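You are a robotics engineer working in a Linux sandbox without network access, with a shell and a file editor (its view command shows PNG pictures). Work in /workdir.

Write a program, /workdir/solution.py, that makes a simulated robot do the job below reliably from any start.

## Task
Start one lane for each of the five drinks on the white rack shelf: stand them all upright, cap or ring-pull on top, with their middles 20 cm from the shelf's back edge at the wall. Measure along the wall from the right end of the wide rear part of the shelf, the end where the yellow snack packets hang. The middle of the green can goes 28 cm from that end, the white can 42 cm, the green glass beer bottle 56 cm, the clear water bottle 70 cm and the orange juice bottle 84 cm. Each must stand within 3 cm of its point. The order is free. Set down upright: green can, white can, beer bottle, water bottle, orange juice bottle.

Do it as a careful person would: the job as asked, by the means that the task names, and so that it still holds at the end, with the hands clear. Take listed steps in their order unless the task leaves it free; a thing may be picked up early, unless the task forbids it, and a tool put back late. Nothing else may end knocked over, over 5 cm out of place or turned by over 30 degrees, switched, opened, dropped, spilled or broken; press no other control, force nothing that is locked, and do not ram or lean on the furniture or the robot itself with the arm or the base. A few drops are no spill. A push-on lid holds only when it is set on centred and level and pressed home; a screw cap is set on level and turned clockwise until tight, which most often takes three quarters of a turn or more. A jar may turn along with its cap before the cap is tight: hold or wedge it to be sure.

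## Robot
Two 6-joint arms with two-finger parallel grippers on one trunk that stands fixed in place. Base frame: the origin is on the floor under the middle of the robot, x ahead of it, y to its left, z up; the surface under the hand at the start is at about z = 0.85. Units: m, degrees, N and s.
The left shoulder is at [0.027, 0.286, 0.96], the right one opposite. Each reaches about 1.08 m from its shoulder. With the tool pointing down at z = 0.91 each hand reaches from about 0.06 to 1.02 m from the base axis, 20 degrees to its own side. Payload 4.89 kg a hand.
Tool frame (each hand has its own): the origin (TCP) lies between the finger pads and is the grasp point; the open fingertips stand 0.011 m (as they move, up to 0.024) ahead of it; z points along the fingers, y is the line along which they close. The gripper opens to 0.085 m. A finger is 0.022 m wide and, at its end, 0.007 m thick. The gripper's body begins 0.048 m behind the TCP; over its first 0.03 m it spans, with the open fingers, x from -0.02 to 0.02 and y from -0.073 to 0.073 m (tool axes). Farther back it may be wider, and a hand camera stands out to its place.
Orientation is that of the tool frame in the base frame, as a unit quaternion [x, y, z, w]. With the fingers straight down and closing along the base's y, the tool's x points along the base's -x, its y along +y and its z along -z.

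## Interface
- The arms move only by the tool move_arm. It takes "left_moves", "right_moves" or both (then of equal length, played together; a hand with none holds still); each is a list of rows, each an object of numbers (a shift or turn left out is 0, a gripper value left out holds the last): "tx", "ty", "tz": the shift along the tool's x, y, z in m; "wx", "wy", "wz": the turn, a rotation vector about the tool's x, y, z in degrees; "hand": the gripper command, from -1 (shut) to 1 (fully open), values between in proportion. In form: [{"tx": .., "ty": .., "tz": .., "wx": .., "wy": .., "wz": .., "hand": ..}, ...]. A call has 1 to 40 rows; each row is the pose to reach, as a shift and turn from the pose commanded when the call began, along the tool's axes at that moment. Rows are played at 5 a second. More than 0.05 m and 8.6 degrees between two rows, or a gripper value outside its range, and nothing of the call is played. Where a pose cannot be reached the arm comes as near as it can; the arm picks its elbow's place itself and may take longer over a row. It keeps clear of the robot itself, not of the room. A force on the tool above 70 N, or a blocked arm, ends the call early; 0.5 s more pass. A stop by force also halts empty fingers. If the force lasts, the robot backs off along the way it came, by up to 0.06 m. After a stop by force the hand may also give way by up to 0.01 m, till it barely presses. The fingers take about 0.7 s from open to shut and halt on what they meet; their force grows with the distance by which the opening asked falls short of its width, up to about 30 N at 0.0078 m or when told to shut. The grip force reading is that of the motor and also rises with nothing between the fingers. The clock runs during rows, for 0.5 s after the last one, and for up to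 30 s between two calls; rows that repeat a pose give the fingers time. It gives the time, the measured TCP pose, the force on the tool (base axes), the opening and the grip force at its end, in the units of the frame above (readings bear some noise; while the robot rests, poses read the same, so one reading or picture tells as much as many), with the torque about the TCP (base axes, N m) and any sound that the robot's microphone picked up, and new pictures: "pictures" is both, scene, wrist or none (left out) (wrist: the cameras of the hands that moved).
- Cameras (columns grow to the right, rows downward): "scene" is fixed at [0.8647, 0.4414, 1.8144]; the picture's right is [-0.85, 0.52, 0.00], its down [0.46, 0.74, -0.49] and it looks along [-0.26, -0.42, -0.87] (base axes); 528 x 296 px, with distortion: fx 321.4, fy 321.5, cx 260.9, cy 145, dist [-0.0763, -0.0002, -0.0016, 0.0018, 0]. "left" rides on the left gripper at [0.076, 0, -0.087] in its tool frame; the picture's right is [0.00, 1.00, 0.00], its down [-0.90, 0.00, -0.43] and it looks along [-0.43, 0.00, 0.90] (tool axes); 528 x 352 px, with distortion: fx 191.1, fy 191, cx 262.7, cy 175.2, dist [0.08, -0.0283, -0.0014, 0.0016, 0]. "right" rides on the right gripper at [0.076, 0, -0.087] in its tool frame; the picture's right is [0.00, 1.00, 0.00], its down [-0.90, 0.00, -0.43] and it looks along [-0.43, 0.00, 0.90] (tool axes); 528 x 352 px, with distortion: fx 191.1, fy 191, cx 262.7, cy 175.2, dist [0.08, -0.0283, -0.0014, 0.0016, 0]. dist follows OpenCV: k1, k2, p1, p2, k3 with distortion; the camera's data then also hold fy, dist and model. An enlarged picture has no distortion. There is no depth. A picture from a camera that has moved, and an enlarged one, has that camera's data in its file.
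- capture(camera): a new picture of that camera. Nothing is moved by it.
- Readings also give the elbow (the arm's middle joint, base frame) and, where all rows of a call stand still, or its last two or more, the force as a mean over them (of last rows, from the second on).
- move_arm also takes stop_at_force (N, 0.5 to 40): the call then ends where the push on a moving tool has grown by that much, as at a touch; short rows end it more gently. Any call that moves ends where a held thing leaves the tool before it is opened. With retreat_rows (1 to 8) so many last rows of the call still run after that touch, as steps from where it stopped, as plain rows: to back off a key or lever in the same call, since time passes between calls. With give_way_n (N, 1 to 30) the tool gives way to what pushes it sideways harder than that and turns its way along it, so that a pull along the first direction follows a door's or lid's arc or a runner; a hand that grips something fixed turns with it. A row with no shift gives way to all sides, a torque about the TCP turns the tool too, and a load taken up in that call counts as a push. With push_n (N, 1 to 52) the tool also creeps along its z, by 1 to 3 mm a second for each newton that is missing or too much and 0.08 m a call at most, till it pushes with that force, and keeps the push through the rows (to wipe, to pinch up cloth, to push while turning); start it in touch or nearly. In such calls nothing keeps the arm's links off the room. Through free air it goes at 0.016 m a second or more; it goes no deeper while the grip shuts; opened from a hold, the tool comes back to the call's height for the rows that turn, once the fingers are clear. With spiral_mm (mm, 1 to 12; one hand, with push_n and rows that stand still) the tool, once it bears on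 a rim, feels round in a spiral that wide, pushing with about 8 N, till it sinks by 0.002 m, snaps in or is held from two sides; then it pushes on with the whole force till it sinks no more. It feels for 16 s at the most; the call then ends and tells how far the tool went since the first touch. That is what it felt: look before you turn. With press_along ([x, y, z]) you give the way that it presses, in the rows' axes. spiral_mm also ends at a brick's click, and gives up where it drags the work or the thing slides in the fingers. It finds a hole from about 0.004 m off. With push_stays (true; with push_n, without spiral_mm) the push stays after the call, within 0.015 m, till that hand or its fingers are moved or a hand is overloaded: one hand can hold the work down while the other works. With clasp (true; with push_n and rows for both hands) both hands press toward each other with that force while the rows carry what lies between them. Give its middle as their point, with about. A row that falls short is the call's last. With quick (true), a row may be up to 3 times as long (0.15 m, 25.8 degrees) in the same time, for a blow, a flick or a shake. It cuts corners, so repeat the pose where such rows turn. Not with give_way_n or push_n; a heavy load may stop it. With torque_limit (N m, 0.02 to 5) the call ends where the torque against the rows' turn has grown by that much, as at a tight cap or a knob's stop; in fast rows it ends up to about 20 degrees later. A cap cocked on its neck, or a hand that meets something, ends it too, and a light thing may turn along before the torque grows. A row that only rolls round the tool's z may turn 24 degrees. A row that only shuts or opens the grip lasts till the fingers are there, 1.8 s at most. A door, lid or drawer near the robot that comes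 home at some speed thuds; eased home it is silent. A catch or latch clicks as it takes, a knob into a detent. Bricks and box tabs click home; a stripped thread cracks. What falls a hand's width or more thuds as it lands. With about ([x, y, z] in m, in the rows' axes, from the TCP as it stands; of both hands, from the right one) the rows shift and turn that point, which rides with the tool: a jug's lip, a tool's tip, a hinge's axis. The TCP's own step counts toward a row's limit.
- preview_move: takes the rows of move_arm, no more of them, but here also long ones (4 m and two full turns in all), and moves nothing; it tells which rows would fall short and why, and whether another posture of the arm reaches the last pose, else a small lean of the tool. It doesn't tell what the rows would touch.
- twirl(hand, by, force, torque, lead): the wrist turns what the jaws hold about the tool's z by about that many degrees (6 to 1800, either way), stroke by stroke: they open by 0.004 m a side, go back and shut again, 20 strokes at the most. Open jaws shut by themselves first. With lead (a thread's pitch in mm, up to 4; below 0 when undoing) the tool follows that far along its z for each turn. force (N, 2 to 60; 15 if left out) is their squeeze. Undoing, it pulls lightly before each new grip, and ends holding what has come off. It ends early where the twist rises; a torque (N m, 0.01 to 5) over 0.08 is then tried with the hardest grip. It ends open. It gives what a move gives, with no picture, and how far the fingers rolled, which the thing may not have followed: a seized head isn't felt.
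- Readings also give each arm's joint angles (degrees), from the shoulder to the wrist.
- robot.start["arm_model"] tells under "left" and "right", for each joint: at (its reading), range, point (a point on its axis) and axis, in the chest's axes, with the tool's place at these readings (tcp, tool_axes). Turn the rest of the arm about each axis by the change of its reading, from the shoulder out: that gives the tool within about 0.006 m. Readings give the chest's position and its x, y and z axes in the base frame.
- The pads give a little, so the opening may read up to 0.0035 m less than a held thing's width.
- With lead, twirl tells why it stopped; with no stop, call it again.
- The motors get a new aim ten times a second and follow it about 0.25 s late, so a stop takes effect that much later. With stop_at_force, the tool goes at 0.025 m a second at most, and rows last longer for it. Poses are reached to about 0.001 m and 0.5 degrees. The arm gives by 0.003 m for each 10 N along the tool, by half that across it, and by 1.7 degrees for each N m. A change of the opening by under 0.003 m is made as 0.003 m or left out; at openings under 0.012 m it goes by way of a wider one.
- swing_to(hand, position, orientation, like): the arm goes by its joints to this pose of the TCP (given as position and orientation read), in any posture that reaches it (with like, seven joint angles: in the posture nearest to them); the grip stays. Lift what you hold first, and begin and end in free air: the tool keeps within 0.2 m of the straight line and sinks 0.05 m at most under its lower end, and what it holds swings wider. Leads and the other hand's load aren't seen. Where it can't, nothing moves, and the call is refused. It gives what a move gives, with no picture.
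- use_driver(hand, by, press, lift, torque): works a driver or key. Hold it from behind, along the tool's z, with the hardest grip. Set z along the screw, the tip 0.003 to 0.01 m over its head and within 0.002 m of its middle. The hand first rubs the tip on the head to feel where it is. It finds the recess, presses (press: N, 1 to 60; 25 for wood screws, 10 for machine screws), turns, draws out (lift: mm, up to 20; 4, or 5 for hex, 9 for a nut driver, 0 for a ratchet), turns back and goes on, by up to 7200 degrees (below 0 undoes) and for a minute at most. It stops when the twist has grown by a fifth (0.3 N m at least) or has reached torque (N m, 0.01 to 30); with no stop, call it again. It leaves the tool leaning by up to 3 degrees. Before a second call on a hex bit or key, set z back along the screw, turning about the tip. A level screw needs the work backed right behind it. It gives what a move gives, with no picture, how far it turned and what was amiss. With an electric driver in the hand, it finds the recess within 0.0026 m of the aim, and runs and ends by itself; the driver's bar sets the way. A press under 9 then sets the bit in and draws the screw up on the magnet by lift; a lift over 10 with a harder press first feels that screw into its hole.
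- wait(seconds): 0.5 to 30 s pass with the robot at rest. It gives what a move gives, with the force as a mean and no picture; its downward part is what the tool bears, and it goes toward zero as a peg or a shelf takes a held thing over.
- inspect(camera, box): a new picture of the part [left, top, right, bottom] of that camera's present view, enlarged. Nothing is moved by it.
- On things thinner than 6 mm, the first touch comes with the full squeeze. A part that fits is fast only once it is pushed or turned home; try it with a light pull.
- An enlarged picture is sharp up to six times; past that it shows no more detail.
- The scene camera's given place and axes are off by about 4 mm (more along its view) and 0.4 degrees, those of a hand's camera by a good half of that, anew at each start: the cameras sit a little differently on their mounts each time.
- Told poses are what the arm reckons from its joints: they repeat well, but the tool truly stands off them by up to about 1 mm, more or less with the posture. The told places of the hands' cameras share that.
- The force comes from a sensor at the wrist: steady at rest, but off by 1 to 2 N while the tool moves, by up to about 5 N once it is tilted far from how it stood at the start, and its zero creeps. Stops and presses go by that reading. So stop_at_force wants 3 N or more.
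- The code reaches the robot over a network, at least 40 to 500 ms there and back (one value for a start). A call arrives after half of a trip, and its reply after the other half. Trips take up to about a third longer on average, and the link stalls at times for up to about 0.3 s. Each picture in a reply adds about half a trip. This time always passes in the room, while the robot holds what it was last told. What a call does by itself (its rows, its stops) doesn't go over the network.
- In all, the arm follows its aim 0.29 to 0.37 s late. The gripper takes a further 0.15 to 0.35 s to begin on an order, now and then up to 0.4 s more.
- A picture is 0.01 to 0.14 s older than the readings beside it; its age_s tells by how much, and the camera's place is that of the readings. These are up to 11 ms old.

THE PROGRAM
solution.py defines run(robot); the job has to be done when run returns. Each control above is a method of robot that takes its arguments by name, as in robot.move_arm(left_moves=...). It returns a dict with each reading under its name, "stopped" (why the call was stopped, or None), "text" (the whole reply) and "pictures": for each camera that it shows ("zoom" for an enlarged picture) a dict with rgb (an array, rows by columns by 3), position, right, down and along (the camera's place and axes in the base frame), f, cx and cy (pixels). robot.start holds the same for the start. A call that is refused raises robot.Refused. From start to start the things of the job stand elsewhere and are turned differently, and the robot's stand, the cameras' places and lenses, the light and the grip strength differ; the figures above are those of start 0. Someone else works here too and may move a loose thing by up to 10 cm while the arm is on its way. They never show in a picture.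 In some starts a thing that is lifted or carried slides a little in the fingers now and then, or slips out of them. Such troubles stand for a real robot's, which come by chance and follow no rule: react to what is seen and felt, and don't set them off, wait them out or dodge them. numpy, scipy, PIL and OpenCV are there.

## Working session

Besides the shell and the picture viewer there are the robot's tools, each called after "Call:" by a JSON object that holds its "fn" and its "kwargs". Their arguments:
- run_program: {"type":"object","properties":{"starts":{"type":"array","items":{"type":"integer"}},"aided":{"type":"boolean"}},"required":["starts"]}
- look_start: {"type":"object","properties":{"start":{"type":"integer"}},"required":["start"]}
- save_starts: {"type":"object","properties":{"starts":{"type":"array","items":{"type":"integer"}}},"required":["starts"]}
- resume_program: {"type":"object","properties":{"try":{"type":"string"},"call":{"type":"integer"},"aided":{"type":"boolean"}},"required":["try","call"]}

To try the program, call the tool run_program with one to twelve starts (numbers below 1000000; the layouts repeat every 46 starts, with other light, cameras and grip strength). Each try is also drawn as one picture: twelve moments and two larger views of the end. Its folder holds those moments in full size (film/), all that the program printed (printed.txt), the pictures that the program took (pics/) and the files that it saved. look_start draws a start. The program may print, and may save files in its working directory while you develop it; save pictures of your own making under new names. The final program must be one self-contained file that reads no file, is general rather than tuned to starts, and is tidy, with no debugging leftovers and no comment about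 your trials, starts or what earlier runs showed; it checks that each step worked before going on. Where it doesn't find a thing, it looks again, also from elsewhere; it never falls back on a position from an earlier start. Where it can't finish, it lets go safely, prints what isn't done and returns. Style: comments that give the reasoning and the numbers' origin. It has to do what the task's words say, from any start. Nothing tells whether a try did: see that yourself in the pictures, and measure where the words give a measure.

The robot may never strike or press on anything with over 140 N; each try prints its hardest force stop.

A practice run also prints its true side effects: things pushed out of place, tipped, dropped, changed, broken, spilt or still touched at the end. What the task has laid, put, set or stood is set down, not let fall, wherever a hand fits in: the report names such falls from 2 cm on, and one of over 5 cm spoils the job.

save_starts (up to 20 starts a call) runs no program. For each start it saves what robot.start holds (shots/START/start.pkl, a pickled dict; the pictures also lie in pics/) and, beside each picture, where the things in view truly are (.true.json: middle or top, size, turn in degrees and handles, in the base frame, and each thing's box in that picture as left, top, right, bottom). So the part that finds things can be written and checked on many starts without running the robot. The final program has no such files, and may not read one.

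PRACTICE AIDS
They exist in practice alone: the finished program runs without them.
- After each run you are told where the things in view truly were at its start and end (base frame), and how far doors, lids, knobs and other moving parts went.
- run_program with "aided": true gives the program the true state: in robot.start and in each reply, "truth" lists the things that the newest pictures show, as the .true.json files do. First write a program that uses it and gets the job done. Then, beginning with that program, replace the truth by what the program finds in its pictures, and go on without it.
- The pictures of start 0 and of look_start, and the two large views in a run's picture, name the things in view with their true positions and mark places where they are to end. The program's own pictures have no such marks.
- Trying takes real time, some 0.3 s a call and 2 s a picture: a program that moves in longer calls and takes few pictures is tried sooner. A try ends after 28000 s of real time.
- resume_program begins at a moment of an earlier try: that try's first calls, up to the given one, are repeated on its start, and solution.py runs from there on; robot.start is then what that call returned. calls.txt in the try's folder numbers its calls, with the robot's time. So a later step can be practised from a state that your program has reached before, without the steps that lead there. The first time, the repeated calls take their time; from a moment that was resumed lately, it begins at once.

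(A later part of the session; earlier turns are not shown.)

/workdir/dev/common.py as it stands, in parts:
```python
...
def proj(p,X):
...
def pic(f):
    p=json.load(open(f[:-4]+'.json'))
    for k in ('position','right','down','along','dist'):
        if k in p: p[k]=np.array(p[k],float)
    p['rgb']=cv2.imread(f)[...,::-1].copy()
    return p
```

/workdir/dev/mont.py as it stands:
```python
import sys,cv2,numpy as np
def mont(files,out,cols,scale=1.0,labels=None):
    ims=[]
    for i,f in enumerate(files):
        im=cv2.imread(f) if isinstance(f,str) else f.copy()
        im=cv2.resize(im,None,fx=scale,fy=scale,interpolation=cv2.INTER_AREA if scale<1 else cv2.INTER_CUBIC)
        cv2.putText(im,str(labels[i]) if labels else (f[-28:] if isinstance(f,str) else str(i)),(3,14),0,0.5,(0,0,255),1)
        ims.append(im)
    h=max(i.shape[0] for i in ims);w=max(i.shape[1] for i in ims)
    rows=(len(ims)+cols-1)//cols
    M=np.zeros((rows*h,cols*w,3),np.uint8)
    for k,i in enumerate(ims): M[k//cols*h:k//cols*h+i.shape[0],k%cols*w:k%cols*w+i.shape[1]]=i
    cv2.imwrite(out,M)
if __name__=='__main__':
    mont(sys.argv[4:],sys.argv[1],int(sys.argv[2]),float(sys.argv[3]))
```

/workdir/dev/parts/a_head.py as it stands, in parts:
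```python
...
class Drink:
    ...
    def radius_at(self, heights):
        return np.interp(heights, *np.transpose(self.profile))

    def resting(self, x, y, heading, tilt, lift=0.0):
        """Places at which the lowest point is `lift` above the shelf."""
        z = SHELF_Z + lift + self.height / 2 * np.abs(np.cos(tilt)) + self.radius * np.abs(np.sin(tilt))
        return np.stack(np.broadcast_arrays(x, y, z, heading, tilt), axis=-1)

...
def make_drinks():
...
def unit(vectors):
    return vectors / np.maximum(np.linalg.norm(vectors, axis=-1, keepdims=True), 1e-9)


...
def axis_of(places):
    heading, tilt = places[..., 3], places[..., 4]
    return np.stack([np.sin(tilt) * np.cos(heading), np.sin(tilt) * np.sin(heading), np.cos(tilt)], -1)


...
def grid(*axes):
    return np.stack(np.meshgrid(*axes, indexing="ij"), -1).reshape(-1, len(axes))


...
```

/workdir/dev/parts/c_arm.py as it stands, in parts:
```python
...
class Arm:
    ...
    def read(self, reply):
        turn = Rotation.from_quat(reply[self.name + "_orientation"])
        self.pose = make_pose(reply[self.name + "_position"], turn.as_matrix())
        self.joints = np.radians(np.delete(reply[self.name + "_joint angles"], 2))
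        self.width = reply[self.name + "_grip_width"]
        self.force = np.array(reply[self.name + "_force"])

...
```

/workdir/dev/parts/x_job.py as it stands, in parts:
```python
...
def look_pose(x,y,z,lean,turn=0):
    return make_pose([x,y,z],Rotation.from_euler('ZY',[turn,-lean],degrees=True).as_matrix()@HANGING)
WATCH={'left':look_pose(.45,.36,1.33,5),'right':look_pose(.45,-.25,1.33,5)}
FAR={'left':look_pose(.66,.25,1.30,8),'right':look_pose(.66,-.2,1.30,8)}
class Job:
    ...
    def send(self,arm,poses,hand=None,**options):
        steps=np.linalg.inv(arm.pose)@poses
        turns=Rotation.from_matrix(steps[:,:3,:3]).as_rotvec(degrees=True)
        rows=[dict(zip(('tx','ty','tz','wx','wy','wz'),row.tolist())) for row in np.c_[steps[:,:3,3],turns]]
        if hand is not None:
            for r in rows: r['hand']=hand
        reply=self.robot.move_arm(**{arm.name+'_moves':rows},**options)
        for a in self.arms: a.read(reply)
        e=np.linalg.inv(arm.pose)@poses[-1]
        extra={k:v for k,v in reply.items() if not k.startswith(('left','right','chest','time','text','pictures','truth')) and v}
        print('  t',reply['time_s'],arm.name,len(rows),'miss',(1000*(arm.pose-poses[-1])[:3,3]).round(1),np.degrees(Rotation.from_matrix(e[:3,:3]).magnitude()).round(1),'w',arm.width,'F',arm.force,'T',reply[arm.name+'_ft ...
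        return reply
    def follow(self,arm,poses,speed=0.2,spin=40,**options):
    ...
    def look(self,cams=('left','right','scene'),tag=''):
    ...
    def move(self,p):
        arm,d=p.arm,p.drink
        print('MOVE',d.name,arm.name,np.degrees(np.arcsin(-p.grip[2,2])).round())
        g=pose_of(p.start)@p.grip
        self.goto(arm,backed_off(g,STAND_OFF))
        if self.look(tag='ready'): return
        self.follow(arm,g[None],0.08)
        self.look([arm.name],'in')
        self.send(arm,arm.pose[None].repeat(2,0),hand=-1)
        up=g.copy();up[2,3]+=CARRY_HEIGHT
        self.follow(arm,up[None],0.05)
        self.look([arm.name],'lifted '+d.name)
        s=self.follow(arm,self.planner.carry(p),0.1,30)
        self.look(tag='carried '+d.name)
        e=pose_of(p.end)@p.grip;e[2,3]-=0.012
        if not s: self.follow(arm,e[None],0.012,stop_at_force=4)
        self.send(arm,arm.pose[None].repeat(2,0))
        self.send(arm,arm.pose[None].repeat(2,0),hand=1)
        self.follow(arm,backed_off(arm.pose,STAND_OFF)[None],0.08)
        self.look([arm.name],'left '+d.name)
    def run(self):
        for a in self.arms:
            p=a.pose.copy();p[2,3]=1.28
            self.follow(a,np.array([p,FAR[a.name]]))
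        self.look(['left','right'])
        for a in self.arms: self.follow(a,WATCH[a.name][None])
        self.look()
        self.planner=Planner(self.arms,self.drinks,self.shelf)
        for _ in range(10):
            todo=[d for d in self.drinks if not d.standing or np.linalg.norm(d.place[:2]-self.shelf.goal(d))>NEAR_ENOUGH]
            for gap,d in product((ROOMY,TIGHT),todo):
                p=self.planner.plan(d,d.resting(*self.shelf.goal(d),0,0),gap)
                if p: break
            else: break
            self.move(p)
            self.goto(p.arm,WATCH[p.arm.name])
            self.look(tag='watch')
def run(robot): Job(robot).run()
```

View /workdir/runs/005_start0/film.png

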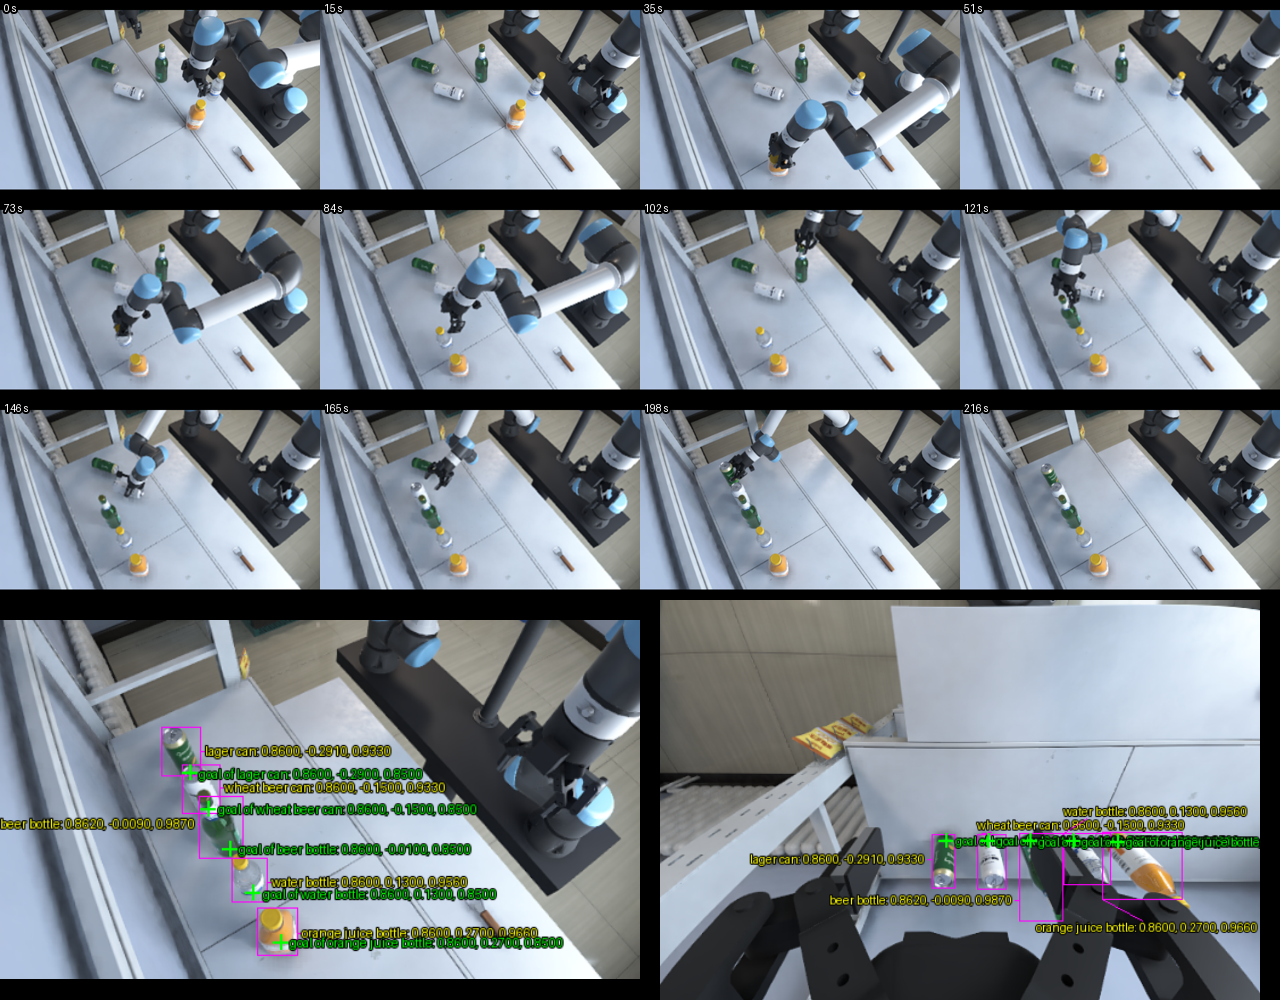

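```bash
cd /workdir; grep -A4 -E "LOOK carried" runs/005_start0/printed.txt | cut -c1-135
```

```text
  LOOK carried orange juice bottle orange juice bottle [0.86, 0.271, 0.985] 153.0 0 [0.869, 1.102] was [0.511 0.212 0.968 0.96  0.   ]
  t 38.9 left 17 miss [-0.2  1.  12.2] 0.3 w 0.0396 F [ 1.1  0.7 -7. ] T [-0.12, 0.17, -0.09] g 29.9 {'stopped': "stopped in row 12 (le
  t 40.3 left 2 miss [0.2 0.1 0. ] 0.1 w 0.0396 F [ 1.3  0.8 -8.1] T [-0.05, 0.23, -0.07] g 30.1 {}
  t 42.4 left 2 miss [-0.1 -0.1  0.1] 0.2 w 0.0853 F [1.5 1.5 0. ] T [-0.13, 0.17, -0.12] g 0.1 {}
  t 45.4 left 10 miss [ 0.4 -0.2  0.4] 0.0 w 0.0853 F [1.4 0.3 0.3] T [0.02, 0.18, -0.04] g 0.2 {}
--
  LOOK carried water bottle water bottle [0.86, 0.129, 0.976] 144.0 0 [0.87, 1.083] was [0.319 0.135 0.958 0.646 0.   ]
  t 77.8 left 17 miss [ 0.5  0.  11.7] 0.3 w 0.031 F [ 1.   0.8 -1.3] T [-0.08, 0.21, -0.08] g 29.7 {'stopped': "stopped in row 13 (lef
  t 79.2 left 2 miss [0.1 0.1 0. ] 0.1 w 0.031 F [ 0.8  1.1 -2.1] T [-0.09, 0.21, -0.09] g 30.1 {}
  t 81.4 left 2 miss [-0.4 -0.9 -0.5] 0.1 w 0.085 F [1.  1.5 0.4] T [-0.14, 0.13, -0.12] g 0.0 {}
  t 84.4 left 10 miss [-0.3  1.1  0.8] 0.0 w 0.085 F [ 0.4  1.4 -0.2] T [-0.13, 0.01, -0.12] g 0.1 {}
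--
  LOOK carried beer bottle beer bottle [0.863, -0.012, 1.006] -80.0 1 [0.868, 1.144] was [ 0.5   -0.123  0.988 -2.897  0.   ]
  t 117.2 right 18 miss [ 0.1 -0.7 14.5] 0.4 w 0.0302 F [ 1.1 -0.5 -8.2] T [0.05, 0.09, 0.04] g 27.6 {'stopped': "stopped in row 12 (ri
  t 118.6 right 2 miss [ 0.3 -0.1  0. ] 0.0 w 0.0302 F [ 0.8 -0.7 -9.6] T [0.07, 0.1, 0.04] g 27.5 {}
  t 120.7 right 2 miss [-0.7  0.4  0.4] 0.2 w 0.085 F [ 0.8 -1.   0.3] T [0.11, 0.07, 0.07] g 0.1 {}
  t 123.7 right 10 miss [ 0.7 -0.5 -0.2] 0.0 w 0.0853 F [ 0.7 -0.6 -0.9] T [0.07, -0.04, 0.04] g 0.1 {}
--
  LOOK carried white can white can [0.86, -0.15, 0.954] -95.0 0 [0.87, 1.038] was [ 0.713 -0.127  0.883  2.269  1.571]
  t 158.6 right 18 miss [-0.5 -0.2 12.2] 0.2 w 0.0655 F [ 2.1 -1.9 -3.7] T [0.06, -0.01, 0.27] g 30.2 {'stopped': "stopped in row 13 (r
  t 159.9 right 2 miss [0.1 0.  0. ] 0.0 w 0.0655 F [ 1.7 -2.3 -5.2] T [0.08, -0.01, 0.29] g 29.5 {}
  t 161.7 right 2 miss [0.  0.  0.1] 0.0 w 0.0853 F [ 1.7 -2.  -0.5] T [0.07, -0.02, 0.24] g 0.1 {}
  t 164.7 right 10 miss [ 0.5 -0.1 -0.8] 0.3 w 0.0853 F [ 2.1 -1.2 -1.3] T [0.06, -0.09, 0.14] g 0.2 {}
--
  LOOK carried green can green can [0.86, -0.289, 0.953] 135.0 0 [0.869, 1.037] was [ 0.755 -0.365  0.883  2.199  1.571]
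  t 201.9 right 18 miss [ 0.  -0.2 11.9] 0.2 w 0.0655 F [ 1.3 -1.6 -4.2] T [0.05, -0.12, 0.14] g 29.6 {'stopped': "stopped in row 13 (r
  t 203.3 right 2 miss [0.1 0.  0. ] 0.1 w 0.0655 F [ 1.  -1.3 -5.3] T [0.03, -0.08, 0.11] g 29.8 {}
  t 205.2 right 2 miss [0. 0. 0.] 0.0 w 0.0853 F [ 1.3 -1.7 -1. ] T [0.06, -0.09, 0.18] g 0.1 {}
  t 208.3 right 10 miss [ 0.4  0.4 -0.2] 0.0 w 0.0853 F [ 1.9 -2.1 -1.1] T [0.11, -0.06, 0.21] g 0.1 {}
```

```bash
cd /workdir/dev; python3 - <<'E'
s=open('parts/x_job.py').read()
s=s.replace("WATCH={'left':look_pose(.45,.36,1.33,5),'right':look_pose(.45,-.25,1.33,5)}","WATCH={'left':look_pose(.38,.36,1.40,16),'right':look_pose(.38,-.28,1.40,16)}\nNEAR={'left':look_pose(.42,.32,1.33,0),'right':look_pose(.42,-.2,1.33,0)}")
s=s.replace("""            self.follow(a,np.array([p,FAR[a.name]]))
        self.look(['left','right'])
""","""            self.follow(a,np.array([p,FAR[a.name]]))
        self.look(['left','right'])
        for a in self.arms: self.follow(a,NEAR[a.name][None])
        self.look(['left','right'])
""")
s=s.replace("if not k.startswith(('left',","if not k.startswith(('stopped ','left',")
s=s.replace("        self.look([arm.name],'lifted '+d.name)\n","")
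s=s.replace("def run(robot): Job(robot).run()","""
import json,builtins
def print(*a):
    with open('log.txt','a') as f: builtins.print(*a,file=f)
class Rec:
    def __init__(s,r): s.r=r;s.n=0;s.start=r.start;s.Refused=r.Refused
    def __getattr__(s,k):
        def f(**a):
            s.n+=1;o=getattr(s.r,k)(**a)
            with open('rec.jsonl','a') as g: g.write(json.dumps(dict(n=s.n,call=k,cam=a.get('camera'),**{k:v for k,v in o.items() if k not in('pictures','text')}))+'\\n')
            return o
        return f
def run(robot): Job(Rec(robot)).run()""")
open('parts/x_job.py','w').write(s)
E
cat parts/a_head.py parts/c_arm.py parts/x_job.py > ../solution.py
```

```text
(no output)
```

Call:
{"fn": "run_program", "kwargs": {"starts": [1,2,4,6,8,12,13,14], "aided": true}}

```text
start 1: the program ran to its end; ended at 194 s after 118 calls; force stops 0; side effects: none; picture: runs/006_start1/film.png
truly, at the start (base frame, m): lager can middle [0.705, -0.365, 0.883], turned -144.0 degrees; white rack worktop top [0.61, 0.24, 0.85], turned -90.0 degrees; wheat beer can middle [0.663, -0.127, 0.883], turned 40.0 degrees; beer bottle middle [0.711, 0.045, 0.987], turned -153.0 degrees; water bottle middle [0.518, 0.189, 0.956], turned 146.0 degrees; orange juice bottle middle [0.64, 0.253, 0.966], turned -47.0 degrees; lid middle [0.64, 0.253, 1.079], turned -47.0 degrees; lid middle [0.518, 0.189, 1.06], turned 146.0 degrees; crown cap middle [0.711, 0.045, 1.123], turned -153.0 degrees; ring pull middle [0.657, -0.301, 0.882], turned to -0.0 degrees (shut 0.0, open 85.0); ring pull middle [0.612, -0.066, 0.884], turned to -0.0 degrees (shut 0.0, open 85.0); bottle opener middle [0.36, 0.497, 0.857], turned -90.0 degrees
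truly, at the end (base frame, m): lager can middle [0.819, -0.29, 0.934], turned 135.0 degrees; white rack worktop top [0.61, 0.24, 0.85], turned -90.0 degrees; wheat beer can middle [0.81, -0.15, 0.933], turned -95.0 degrees; beer bottle middle [0.809, -0.011, 0.987], turned -155.0 degrees; water bottle middle [0.812, 0.129, 0.956], turned 145.0 degrees; orange juice bottle middle [0.809, 0.269, 0.966], turned -45.0 degrees
truly, parts that move: ring pull turns from 0 (shut) to 85 (open) degrees: -0 at the start, -0 to -0 on the way, -0 at the end; ring pull turns from 0 (shut) to 85 (open) degrees: -0 at the start, -0 to -0 on the way, -0 at the end; ring pull turns from 0 (shut) to 85 (open) degrees: -0 at the start, -0 to -0 on the way, -0 at the end; ring pull turns from 0 (shut) to 85 (open) degrees: -0 at the start, -0 to -0 on the way, -0 at the end; ring pull turns from 0 (shut) to 85 (open) degrees: -0 at the start, -0 to -0 on the way, -0 at the end; ring pull turns from 0 (shut) to 85 (open) degrees: -0 at the start, -0 to -0 on the way, -0 at the end; ring pull turns from 0 (shut) to 85 (open) degrees: -0 at the start, -0 to -0 on the way, -0 at the end; ring pull turns from 0 (shut) to 85 (open) degrees: -0 at the start, -0 to -0 on the way, -0 at the end

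start 2: the program ran to its end; ended at 193 s after 138 calls; force stops 0; side effects: none; picture: runs/006_start2/film.png
truly, at the start (base frame, m): lager can middle [0.705, -0.415, 0.883], turned -144.0 degrees; white rack worktop top [0.61, 0.19, 0.85], turned -90.0 degrees; wheat beer can middle [0.663, -0.177, 0.883], turned 40.0 degrees; beer bottle middle [0.435, -0.144, 0.987], turned 13.0 degrees; water bottle middle [0.564, -0.022, 0.956], turned -178.0 degrees; orange juice bottle middle [0.552, 0.295, 0.966], turned -98.0 degrees; lid middle [0.552, 0.295, 1.079], turned -98.0 degrees; crown cap middle [0.435, -0.144, 1.123], turned 13.0 degrees; lid middle [0.564, -0.022, 1.06], turned -178.0 degrees; ring pull middle [0.657, -0.351, 0.882], turned to -0.0 degrees (shut 0.0, open 85.0); bottle opener middle [0.36, 0.447, 0.857], turned -90.0 degrees; peanut packet middle [0.48, -0.637, 0.861], turned -128.0 degrees
truly, at the end (base frame, m): lager can middle [0.811, -0.34, 0.934], turned 131.0 degrees; white rack worktop top [0.61, 0.19, 0.85], turned -90.0 degrees; wheat beer can middle [0.812, -0.199, 0.934], turned -98.0 degrees; beer bottle middle [0.812, -0.06, 0.987], turned 11.0 degrees; water bottle middle [0.809, 0.079, 0.956], turned -163.0 degrees; orange juice bottle middle [0.813, 0.221, 0.966], turned -105.0 degrees
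truly, parts that move: ring pull turns from 0 (shut) to 85 (open) degrees: -0 at the start, -0 to -0 on the way, -0 at the end; ring pull turns from 0 (shut) to 85 (open) degrees: -0 at the start, -0 to -0 on the way, -0 at the end; ring pull turns from 0 (shut) to 85 (open) degrees: -0 at the start, -0 to -0 on the way, -0 at the end; ring pull turns from 0 (shut) to 85 (open) degrees: -0 at the start, -0 to -0 on the way, -0 at the end; ring pull turns from 0 (shut) to 85 (open) degrees: -0 at the start, -0 to -0 on the way, -0 at the end; ring pull turns from 0 (shut) to 85 (open) degrees: -0 at the start, -0 to -0 on the way, -0 at the end; ring pull turns from 0 (shut) to 85 (open) degrees: -0 at the start, -0 to -0 on the way, -0 at the end; ring pull turns from 0 (shut) to 85 (open) degrees: -0 at the start, -0 to -0 on the way, -0 at the end

start 4: the program ran to its end; ended at 176 s after 118 calls; force stops 0; side effects: none; picture: runs/006_start4/film.png
truly, at the start (base frame, m): lager can middle [0.705, -0.365, 0.883], turned -144.0 degrees; white rack worktop top [0.61, 0.24, 0.85], turned -90.0 degrees; wheat beer can middle [0.663, -0.127, 0.883], turned 40.0 degrees; beer bottle middle [0.635, 0.247, 0.987], turned 19.0 degrees; water bottle middle [0.284, 0.226, 0.956], turned 10.0 degrees; orange juice bottle middle [0.445, 0.41, 0.966], turned 27.0 degrees; ring pull middle [0.657, -0.301, 0.882], turned to -0.0 degrees (shut 0.0, open 85.0); lid middle [0.284, 0.226, 1.06], turned 10.0 degrees; crown cap middle [0.635, 0.247, 1.123], turned 19.0 degrees; lid middle [0.445, 0.41, 1.079], turned 27.0 degrees; ring pull middle [0.612, -0.066, 0.884], turned to -0.0 degrees (shut 0.0, open 85.0); peanut packet middle [0.48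, -0.587, 0.861], turned -128.0 degrees
truly, at the end (base frame, m): lager can middle [0.81, -0.289, 0.933], turned 134.0 degrees; white rack worktop top [0.61, 0.24, 0.85], turned -90.0 degrees; wheat beer can middle [0.819, -0.148, 0.934], turned -95.0 degrees; beer bottle middle [0.811, -0.012, 0.987], turned 3.0 degrees; water bottle middle [0.81, 0.129, 0.956], turned -21.0 degrees; orange juice bottle middle [0.81, 0.271, 0.966], turned 7.0 degrees
truly, parts that move: ring pull turns from 0 (shut) to 85 (open) degrees: -0 at the start, -0 to -0 on the way, -0 at the end; ring pull turns from 0 (shut) to 85 (open) degrees: -0 at the start, -0 to -0 on the way, -0 at the end; ring pull turns from 0 (shut) to 85 (open) degrees: -0 at the start, -0 to -0 on the way, -0 at the end; ring pull turns from 0 (shut) to 85 (open) degrees: -0 at the start, -0 to -0 on the way, -0 at the end; ring pull turns from 0 (shut) to 85 (open) degrees: -0 at the start, -0 to -0 on the way, -0 at the end; ring pull turns from 0 (shut) to 85 (open) degrees: -0 at the start, -0 to -0 on the way, -0 at the end; ring pull turns from 0 (shut) to 85 (open) degrees: -0 at the start, -0 to -0 on the way, -0 at the end; ring pull turns from 0 (shut) to 85 (open) degrees: -0 at the start, -0 to -0 on the way, -0 at the end

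start 6: the program ran to its end; ended at 174 s after 118 calls; force stops 0; side effects: none; picture: runs/006_start6/film.png
truly, at the start (base frame, m): lager can middle [0.705, -0.315, 0.883], turned -144.0 degrees; white rack worktop top [0.61, 0.29, 0.85], turned -90.0 degrees; wheat beer can middle [0.663, -0.077, 0.883], turned 40.0 degrees; beer bottle middle [0.529, 0.35, 0.987], turned 75.0 degrees; water bottle middle [0.342, -0.008, 0.956], turned -49.0 degrees; orange juice bottle middle [0.676, 0.35, 0.966], turned 175.0 degrees; lid middle [0.676, 0.35, 1.079], turned 175.0 degrees; crown cap middle [0.529, 0.35, 1.123], turned 75.0 degrees; lid middle [0.342, -0.008, 1.06], turned -49.0 degrees; ring pull middle [0.657, -0.251, 0.882], turned to -0.0 degrees (shut 0.0, open 85.0); ring pull middle [0.612, -0.016, 0.884], turned to -0.0 degrees (shut 0.0, open 85.0); peanut packet middle [0.48, -0.537, 0.861], turned -128.0 degrees
truly, at the end (base frame, m): lager can middle [0.811, -0.24, 0.933], turned 139.0 degrees; white rack worktop top [0.61, 0.29, 0.85], turned -90.0 degrees; wheat beer can middle [0.811, -0.1, 0.933], turned -92.0 degrees; beer bottle middle [0.81, 0.04, 0.987], turned 49.0 degrees; water bottle middle [0.811, 0.179, 0.956], turned -58.0 degrees; orange juice bottle middle [0.811, 0.321, 0.966], turned 142.0 degrees
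truly, parts that move: ring pull turns from 0 (shut) to 85 (open) degrees: -0 at the start, -0 to -0 on the way, -0 at the end; ring pull turns from 0 (shut) to 85 (open) degrees: -0 at the start, -0 to -0 on the way, -0 at the end; ring pull turns from 0 (shut) to 85 (open) degrees: -0 at the start, -0 to -0 on the way, -0 at the end; ring pull turns from 0 (shut) to 85 (open) degrees: -0 at the start, -0 to -0 on the way, -0 at the end; ring pull turns from 0 (shut) to 85 (open) degrees: -0 at the start, -0 to -0 on the way, -0 at the end; ring pull turns from 0 (shut) to 85 (open) degrees: -0 at the start, -0 to -0 on the way, -0 at the end; ring pull turns from 0 (shut) to 85 (open) degrees: -0 at the start, -0 to -0 on the way, -0 at the end; ring pull turns from 0 (shut) to 85 (open) degrees: -0 at the start, -0 to -0 on the way, -0 at the end

start 8: the program ran to its end; ended at 176 s after 118 calls; force stops 0; side effects: none; picture: runs/006_start8/film.png
truly, at the start (base frame, m): lager can middle [0.755, -0.365, 0.883], turned -144.0 degrees; white rack worktop top [0.66, 0.24, 0.85], turned -90.0 degrees; wheat beer can middle [0.713, -0.127, 0.883], turned 40.0 degrees; beer bottle middle [0.783, 0.097, 0.987], turned 98.0 degrees; water bottle middle [0.511, 0.41, 0.956], turned 84.0 degrees; orange juice bottle middle [0.394, 0.161, 0.966], turned -148.0 degrees; lid middle [0.394, 0.161, 1.079], turned -148.0 degrees; lid middle [0.511, 0.41, 1.06], turned 84.0 degrees; crown cap middle [0.783, 0.097, 1.123], turned 98.0 degrees; ring pull middle [0.662, -0.066, 0.884], turned to -0.0 degrees (shut 0.0, open 85.0); ring pull middle [0.707, -0.301, 0.882], turned to -0.0 degrees (shut 0.0, open 85.0); bottle opener middle [0.41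, 0.497, 0.857], turned -90.0 degrees
truly, at the end (base frame, m): lager can middle [0.861, -0.29, 0.933], turned 135.0 degrees; white rack worktop top [0.66, 0.24, 0.85], turned -90.0 degrees; wheat beer can middle [0.86, -0.149, 0.933], turned -95.0 degrees; beer bottle middle [0.861, -0.011, 0.987], turned 90.0 degrees; water bottle middle [0.86, 0.132, 0.956], turned 72.0 degrees; orange juice bottle middle [0.861, 0.271, 0.966], turned -130.0 degrees
truly, parts that move: ring pull turns from 0 (shut) to 85 (open) degrees: -0 at the start, -0 to -0 on the way, -0 at the end; ring pull turns from 0 (shut) to 85 (open) degrees: -0 at the start, -0 to -0 on the way, -0 at the end; ring pull turns from 0 (shut) to 85 (open) degrees: -0 at the start, -0 to -0 on the way, -0 at the end; ring pull turns from 0 (shut) to 85 (open) degrees: -0 at the start, -0 to -0 on the way, -0 at the end; ring pull turns from 0 (shut) to 85 (open) degrees: -0 at the start, -0 to -0 on the way, -0 at the end; ring pull turns from 0 (shut) to 85 (open) degrees: -0 at the start, -0 to -0 on the way, -0 at the end; ring pull turns from 0 (shut) to 85 (open) degrees: -0 at the start, -0 to -0 on the way, -0 at the end; ring pull turns from 0 (shut) to 85 (open) degrees: -0 at the start, -0 to -0 on the way, -0 at the end

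start 12: the program ran to its end; ended at 174 s after 118 calls; force stops 0; side effects: none; picture: runs/006_start12/film.png
truly, at the start (base frame, m): lager can middle [0.705, -0.365, 0.883], turned -144.0 degrees; white rack worktop top [0.61, 0.24, 0.85], turned -90.0 degrees; wheat beer can middle [0.663, -0.127, 0.883], turned 40.0 degrees; beer bottle middle [0.436, -0.022, 0.987], turned 100.0 degrees; water bottle middle [0.645, 0.215, 0.956], turned -163.0 degrees; orange juice bottle middle [0.539, 0.187, 0.966], turned 110.0 degrees; lid middle [0.539, 0.187, 1.079], turned 110.0 degrees; lid middle [0.645, 0.215, 1.06], turned -163.0 degrees; crown cap middle [0.436, -0.022, 1.123], turned 100.0 degrees; ring pull middle [0.657, -0.301, 0.882], turned to -0.0 degrees (shut 0.0, open 85.0); ring pull middle [0.612, -0.066, 0.884], turned to -0.0 degrees (shut 0.0, open 85.0)
truly, at the end (base frame, m): lager can middle [0.818, -0.289, 0.934], turned 135.0 degrees; white rack worktop top [0.61, 0.24, 0.85], turned -90.0 degrees; wheat beer can middle [0.812, -0.149, 0.933], turned -94.0 degrees; beer bottle middle [0.808, -0.009, 0.987], turned 92.0 degrees; water bottle middle [0.81, 0.128, 0.956], turned -175.0 degrees; orange juice bottle middle [0.81, 0.268, 0.966], turned 120.0 degrees
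truly, parts that move: ring pull turns from 0 (shut) to 85 (open) degrees: -0 at the start, -0 to -0 on the way, -0 at the end; ring pull turns from 0 (shut) to 85 (open) degrees: -0 at the start, -0 to -0 on the way, -0 at the end; ring pull turns from 0 (shut) to 85 (open) degrees: -0 at the start, -0 to -0 on the way, -0 at the end; ring pull turns from 0 (shut) to 85 (open) degrees: -0 at the start, -0 to -0 on the way, -0 at the end; ring pull turns from 0 (shut) to 85 (open) degrees: -0 at the start, -0 to -0 on the way, -0 at the end; ring pull turns from 0 (shut) to 85 (open) degrees: -0 at the start, -0 to -0 on the way, -0 at the end; ring pull turns from 0 (shut) to 85 (open) degrees: -0 at the start, -0 to -0 on the way, -0 at the end; ring pull turns from 0 (shut) to 85 (open) degrees: -0 at the start, -0 to -0 on the way, -0 at the end

start 13: the program ran to its end; ended at 175 s after 118 calls; force stops 0; side effects: none; picture: runs/006_start13/film.png
truly, at the start (base frame, m): lager can middle [0.755, -0.315, 0.883], turned -144.0 degrees; white rack worktop top [0.66, 0.29, 0.85], turned -90.0 degrees; wheat beer can middle [0.713, -0.077, 0.883], turned 40.0 degrees; beer bottle middle [0.851, 0.215, 0.987], turned -69.0 degrees; water bottle middle [0.515, 0.329, 0.956], turned -101.0 degrees; orange juice bottle middle [0.685, 0.36, 0.966], turned -6.0 degrees; lid middle [0.515, 0.329, 1.06], turned -101.0 degrees; lid middle [0.685, 0.36, 1.079], turned -6.0 degrees; ring pull middle [0.662, -0.016, 0.884], turned to -0.0 degrees (shut 0.0, open 85.0); ring pull middle [0.707, -0.251, 0.882], turned to -0.0 degrees (shut 0.0, open 85.0); crown cap middle [0.851, 0.215, 1.123], turned -69.0 degrees; bottle opener middle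 [0.41, 0.547, 0.857], turned -90.0 degrees
truly, at the end (base frame, m): lager can middle [0.859, -0.241, 0.934], turned 138.0 degrees; white rack worktop top [0.66, 0.29, 0.85], turned -90.0 degrees; wheat beer can middle [0.863, -0.1, 0.933], turned -92.0 degrees; beer bottle middle [0.865, 0.04, 0.987], turned -84.0 degrees; water bottle middle [0.861, 0.18, 0.956], turned -97.0 degrees; orange juice bottle middle [0.859, 0.319, 0.966], turned 4.0 degrees
truly, parts that move: ring pull turns from 0 (shut) to 85 (open) degrees: -0 at the start, -0 to -0 on the way, -0 at the end; ring pull turns from 0 (shut) to 85 (open) degrees: -0 at the start, -0 to -0 on the way, -0 at the end; ring pull turns from 0 (shut) to 85 (open) degrees: -0 at the start, -0 to -0 on the way, -0 at the end; ring pull turns from 0 (shut) to 85 (open) degrees: -0 at the start, -0 to -0 on the way, -0 at the end; ring pull turns from 0 (shut) to 85 (open) degrees: -0 at the start, -0 to -0 on the way, -0 at the end; ring pull turns from 0 (shut) to 85 (open) degrees: -0 at the start, -0 to -0 on the way, -0 at the end; ring pull turns from 0 (shut) to 85 (open) degrees: -0 at the start, -0 to -0 on the way, -0 at the end; ring pull turns from 0 (shut) to 85 (open) degrees: -0 at the start, -0 to -0 on the way, -0 at the end

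start 14: the program ran to its end; ended at 199 s after 118 calls; force stops 0; side effects: none; picture: runs/006_start14/film.png
truly, at the start (base frame, m): lager can middle [0.705, -0.365, 0.883], turned -144.0 degrees; white rack worktop top [0.61, 0.24, 0.85], turned -90.0 degrees; wheat beer can middle [0.663, -0.127, 0.883], turned 40.0 degrees; beer bottle middle [0.797, 0.085, 0.987], turned -174.0 degrees; water bottle middle [0.269, 0.026, 0.956], turned -86.0 degrees; orange juice bottle middle [0.714, 0.339, 0.966], turned -3.0 degrees; lid middle [0.714, 0.339, 1.079], turned -3.0 degrees; crown cap middle [0.797, 0.085, 1.123], turned -174.0 degrees; ring pull middle [0.657, -0.301, 0.882], turned to -0.0 degrees (shut 0.0, open 85.0); ring pull middle [0.612, -0.066, 0.884], turned to -0.0 degrees (shut 0.0, open 85.0); lid middle [0.269, 0.026, 1.06], turned -86.0 degrees; bottle opener middle [0.36, 0.497, 0.857], turned -90.0 degrees
truly, at the end (base frame, m): lager can middle [0.811, -0.291, 0.933], turned 135.0 degrees; white rack worktop top [0.61, 0.24, 0.85], turned -90.0 degrees; wheat beer can middle [0.811, -0.15, 0.933], turned -95.0 degrees; beer bottle middle [0.81, -0.008, 0.987], turned -178.0 degrees; water bottle middle [0.81, 0.129, 0.956], turned -53.0 degrees; orange juice bottle middle [0.811, 0.268, 0.966], turned -9.0 degrees
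truly, parts that move: ring pull turns from 0 (shut) to 85 (open) degrees: -0 at the start, -0 to -0 on the way, -0 at the end; ring pull turns from 0 (shut) to 85 (open) degrees: -0 at the start, -0 to -0 on the way, -0 at the end; ring pull turns from 0 (shut) to 85 (open) degrees: -0 at the start, -0 to -0 on the way, -0 at the end; ring pull turns from 0 (shut) to 85 (open) degrees: -0 at the start, -0 to -0 on the way, -0 at the end; ring pull turns from 0 (shut) to 85 (open) degrees: -0 at the start, -0 to -0 on the way, -0 at the end; ring pull turns from 0 (shut) to 85 (open) degrees: -0 at the start, -0 to -0 on the way, -0 at the end; ring pull turns from 0 (shut) to 85 (open) degrees: -0 at the start, -0 to -0 on the way, -0 at the end; ring pull turns from 0 (shut) to 85 (open) degrees: -0 at the start, -0 to -0 on the way, -0 at the end
```

```bash
cd /workdir; ls runs/006_start1; for s in 1 2 4 6 8 12 13 14; do echo == $s; grep -E "LOOK (ready|in)" runs/006_start$s/log.txt | cut -c1-150;  grep -E "LOOK carried" runs/006_start$s/log.txt | sed 's/was.*//' | awk '{t=$(NF-2); f=$(NF-1); gsub(/[\[,]/,"",f); if (t>1 || f<0.867) print}'; grep "stopped" runs/006_start$s/log.txt | grep -v "as much as was asked" | cut -c1-400; done; python3 dev/mont.py dev/m1.png 4 0.75 $(ls runs/006_start1/pics/*_{left,right}.png | sort | tail -n +3 | sed -n '1,7p;9,10p;12p;23p;25,26p;32,33p;35,36p;40,41p;43,46p')
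```

```text
calls.txt
film
film.png
log.txt
pics
printed.txt
rec.jsonl
solution.py
== 1
  LOOK carried green can green can [0.81, -0.29, 0.949] 135.0 6 [0.861, 1.036] 
== 2
  LOOK carried beer bottle beer bottle [0.462, -0.105, 0.987] 17.0 0 [0.85, 1.125] 
  LOOK carried green can green can [0.811, -0.34, 0.948] 131.0 1 [0.864, 1.032] 
  t 86.9 right 29 miss [-2.951e+02  3.400e+00  1.000e-01] 3.0 w 0.0 F [ 0.4 -0.9 -0.4] T [0.12, 0.0, 0.15] g 26.0 {'stopped': 'stopped in row 8 (right hand): the held thing left the tool; the commanded pose is now the measured one'}
== 4
  LOOK carried white can white can [0.81, -0.15, 0.946] -95.0 6 [0.859, 1.033] 
== 6
== 8
  LOOK carried water bottle water bottle [0.86, 0.131, 0.973] 73.0 1 [0.866, 1.08] 
== 12
  LOOK carried beer bottle beer bottle [0.809, -0.009, 0.998] 91.0 1 [0.86, 1.136] 
  LOOK carried green can green can [0.811, -0.29, 0.95] 135.0 5 [0.863, 1.037] 
== 13
  LOOK carried white can white can [0.864, -0.1, 0.956] -92.0 2 [0.872, 1.041] 
  LOOK carried green can green can [0.864, -0.24, 0.959] 138.0 5 [0.871, 1.046] 
== 14
  LOOK carried beer bottle beer bottle [0.808, -0.008, 1.003] -178.0 1 [0.865, 1.141] 
```

View /workdir/dev/m1.png

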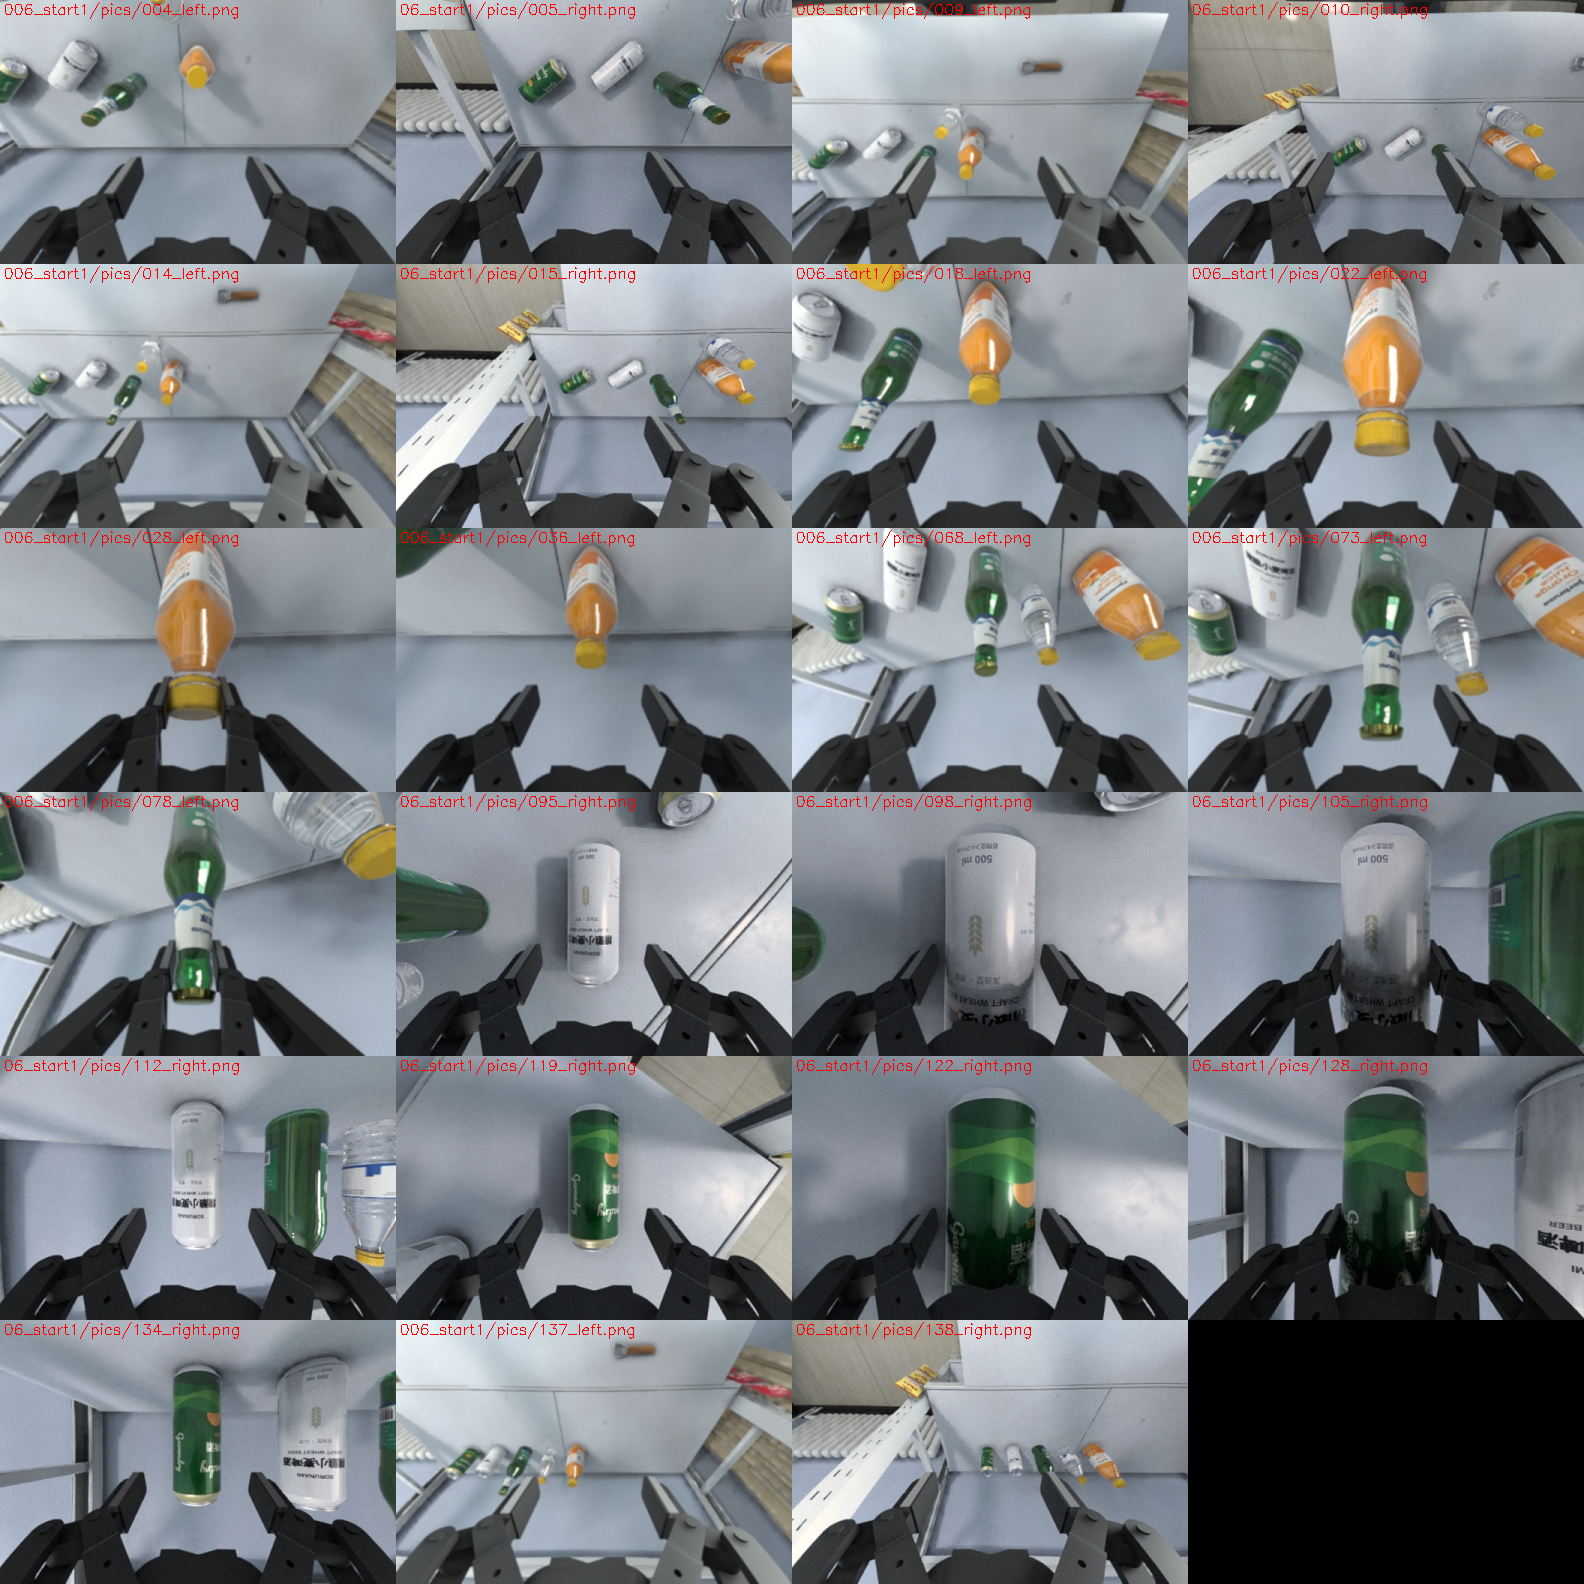

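```bash
cd /workdir/dev; cat > data.py <<'E'
from common import *
import glob
NAMES={'orange juice bottle':'orange juice bottle','water bottle':'water bottle','beer bottle':'beer bottle','white can':'wheat beer can','green can':'lager can'}
def groups(run):
    """groups of consecutive captures: dict(pics=[(cam,file)],reading,truth,corner)"""
    files=[f for f in sorted(glob.glob(run+'/pics/*.png')) if '/000_' not in f]
    G=[];k=0;reading=None;cur=None;T={}
    for l in open(run+'/rec.jsonl'):
        r=json.loads(l)
        if r['call'] in('capture','inspect'):
            if cur is None: cur=dict(pics=[],zooms=[],reading=reading,fresh=set());G.append(cur)
            assert files[k].endswith((r['cam'] if r['call']=='capture' else 'zoom')+'.png')
            cur['pics' if r['call']=='capture' else 'zooms'].append((r['cam'],files[k]));k+=1
            for t in r.get('truth',[]): T[t['name']]=t;cur['fresh'].add(t['name'])
            cur['truth']=dict(T);cur.setdefault('all',[]).extend(r.get('truth',[]))
        else:
            cur=None
            if 'left_position' in r: reading=r
    for g in G:
        g['corner']=np.array(T['white rack worktop']['top'])+[.4,-.81,0] if T else None
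        g['holding']=min(g['reading']['left_grip_width'],g['reading']['right_grip_width'])<0.08
    return G
E
cat > col.py <<'E'
from data import *
exec(open('parts/a_head.py').read())
from collections import defaultdict
S=defaultdict(list)
for run in sorted(glob.glob('../runs/006_*')):
    for g in groups(run)[:3]:
        for cam,f in g['pics']:
            if cam=='scene':continue
            p=pic(f);rgb=cv2.GaussianBlur(p['rgb'].astype(np.float32),(0,0),.7)
            uv=proj(p,np.c_[grid(np.linspace(.35,.95,20),np.linspace(-.3,.7,30)),np.full(600,.85)]);ok=(uv>0).all(1)&(uv[:,0]<527)&(uv[:,1]<195);u=uv[ok].astype(int)
            w=np.median(rgb[u[:,1],u[:,0]],0);S['white ref'].append(w[None])
            hsv=cv2.cvtColor(rgb/w.astype(np.float32),cv2.COLOR_RGB2HSV);S['shelf'].append(hsv[u[:,1],u[:,0]])
            for d in make_drinks():
                if NAMES[d.name] not in g['truth']:continue
                t=g['truth'][NAMES[d.name]];pl=d.resting(*t['centre'][:2],np.radians(t['yaw']+(90 if 'white' in d.name else -90)),np.radians(t['tilt']));a=axis_of(pl)
                v=p['position']-pl[:3];e1=unit(v-a*(v@a));e2=np.cross(a,e1)
                if unit(v)@e1<.45:continue
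                for lo,hi,c in d.bands+(((.153,.162,'gold'),) if d.name=='green can' else ()):
                    h,th=grid(np.linspace(lo,hi,5)[1:-1],[-.6,0,.6]).T
                    X=pl[:3]+(h-d.height/2)[:,None]*a+d.radius_at(h)[:,None]*(np.cos(th)[:,None]*e1+np.sin(th)[:,None]*e2)*(.5 if hi==d.height else 1)
                    uv=proj(p,X);ok=(uv>0).all(1)&(uv[:,0]<527)&(uv[:,1]<195);u=np.round(uv[ok]).astype(int)
                    S[f'{d.name[:6]} {lo} {c}'].append(hsv[u[:,1],u[:,0]])
np.set_printoptions(suppress=True,precision=2,linewidth=200)
for k,v in S.items():
    v=np.vstack(v);print(f'{k:22}',len(v),*np.percentile(v,[3,15,50,85,97],axis=0).T.round(2))
E
python3 col.py
```

```text
white ref              48 [105.53 113.26 137.51 163.23 181.08] [111.37 118.39 144.79 167.76 180.16] [117.57 126.74 148.4  167.94 183.54]
shelf                  19902 [ 15.27  29.79 183.78 217.99 327.48] [0.   0.01 0.03 0.07 0.4 ] [0.65 0.86 1.01 1.2  1.43]
beer b 0.005 green     264 [100.22 109.9  133.95 152.79 193.72] [0.08 0.16 0.28 0.45 0.51] [0.34 0.41 0.54 0.76 1.05]
beer b 0.1 green       223 [ 86.43 100.62 113.7  126.18 134.69] [0.12 0.17 0.28 0.38 0.46] [0.33 0.38 0.45 0.58 1.02]
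beer b 0.215 white     127 [ 23.48  36.81  47.73 123.29 317.03] [0.01 0.02 0.07 0.11 0.12] [0.79 1.05 1.38 1.75 2.06]
beer b 0.25 olive      92 [ 55.66  61.66  74.47 119.49 128.1 ] [0.28 0.36 0.43 0.49 0.52] [0.36 0.45 0.53 0.76 1.  ]
white  0.01 white      339 [ 15.65  26.06  35.17 180.29 326.62] [0.01 0.01 0.04 0.07 0.12] [0.84 1.02 1.21 1.44 1.54]
green  0.01 green      255 [ 37.99 108.58 128.94 138.18 142.85] [0.24 0.3  0.45 0.51 0.55] [0.38 0.44 0.55 0.7  0.93]
green  0.08 green      276 [103.07 119.9  132.01 138.36 143.87] [0.19 0.22 0.36 0.48 0.52] [0.39 0.43 0.51 0.69 0.95]
green  0.153 gold      319 [43.61 47.69 52.67 63.05 74.63] [0.15 0.2  0.26 0.29 0.33] [0.71 0.86 1.08 1.28 1.62]
orange 0.005 orange    278 [22.13 24.23 27.39 29.45 59.84] [0.13 0.3  0.57 0.67 0.72] [0.62 0.81 0.99 1.23 1.54]
orange 0.14 orange     167 [28.37 29.45 31.29 34.94 41.22] [0.39 0.6  0.71 0.77 0.85] [0.93 1.05 1.32 1.56 1.84]
orange 0.22 yellow     135 [41.71 42.58 43.9  45.75 46.97] [0.7  0.76 0.79 0.83 0.84] [0.91 1.13 1.27 1.57 1.84]
water  0.06 blue       219 [ 22.61  52.74 215.01 221.79 253.07] [0.01 0.02 0.07 0.28 0.46] [0.61 0.71 0.99 1.34 1.63]
water  0.2 yellow      137 [42.38 43.09 44.23 45.13 48.25] [0.64 0.7  0.78 0.81 0.84] [1.01 1.14 1.35 1.97 2.17]
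```

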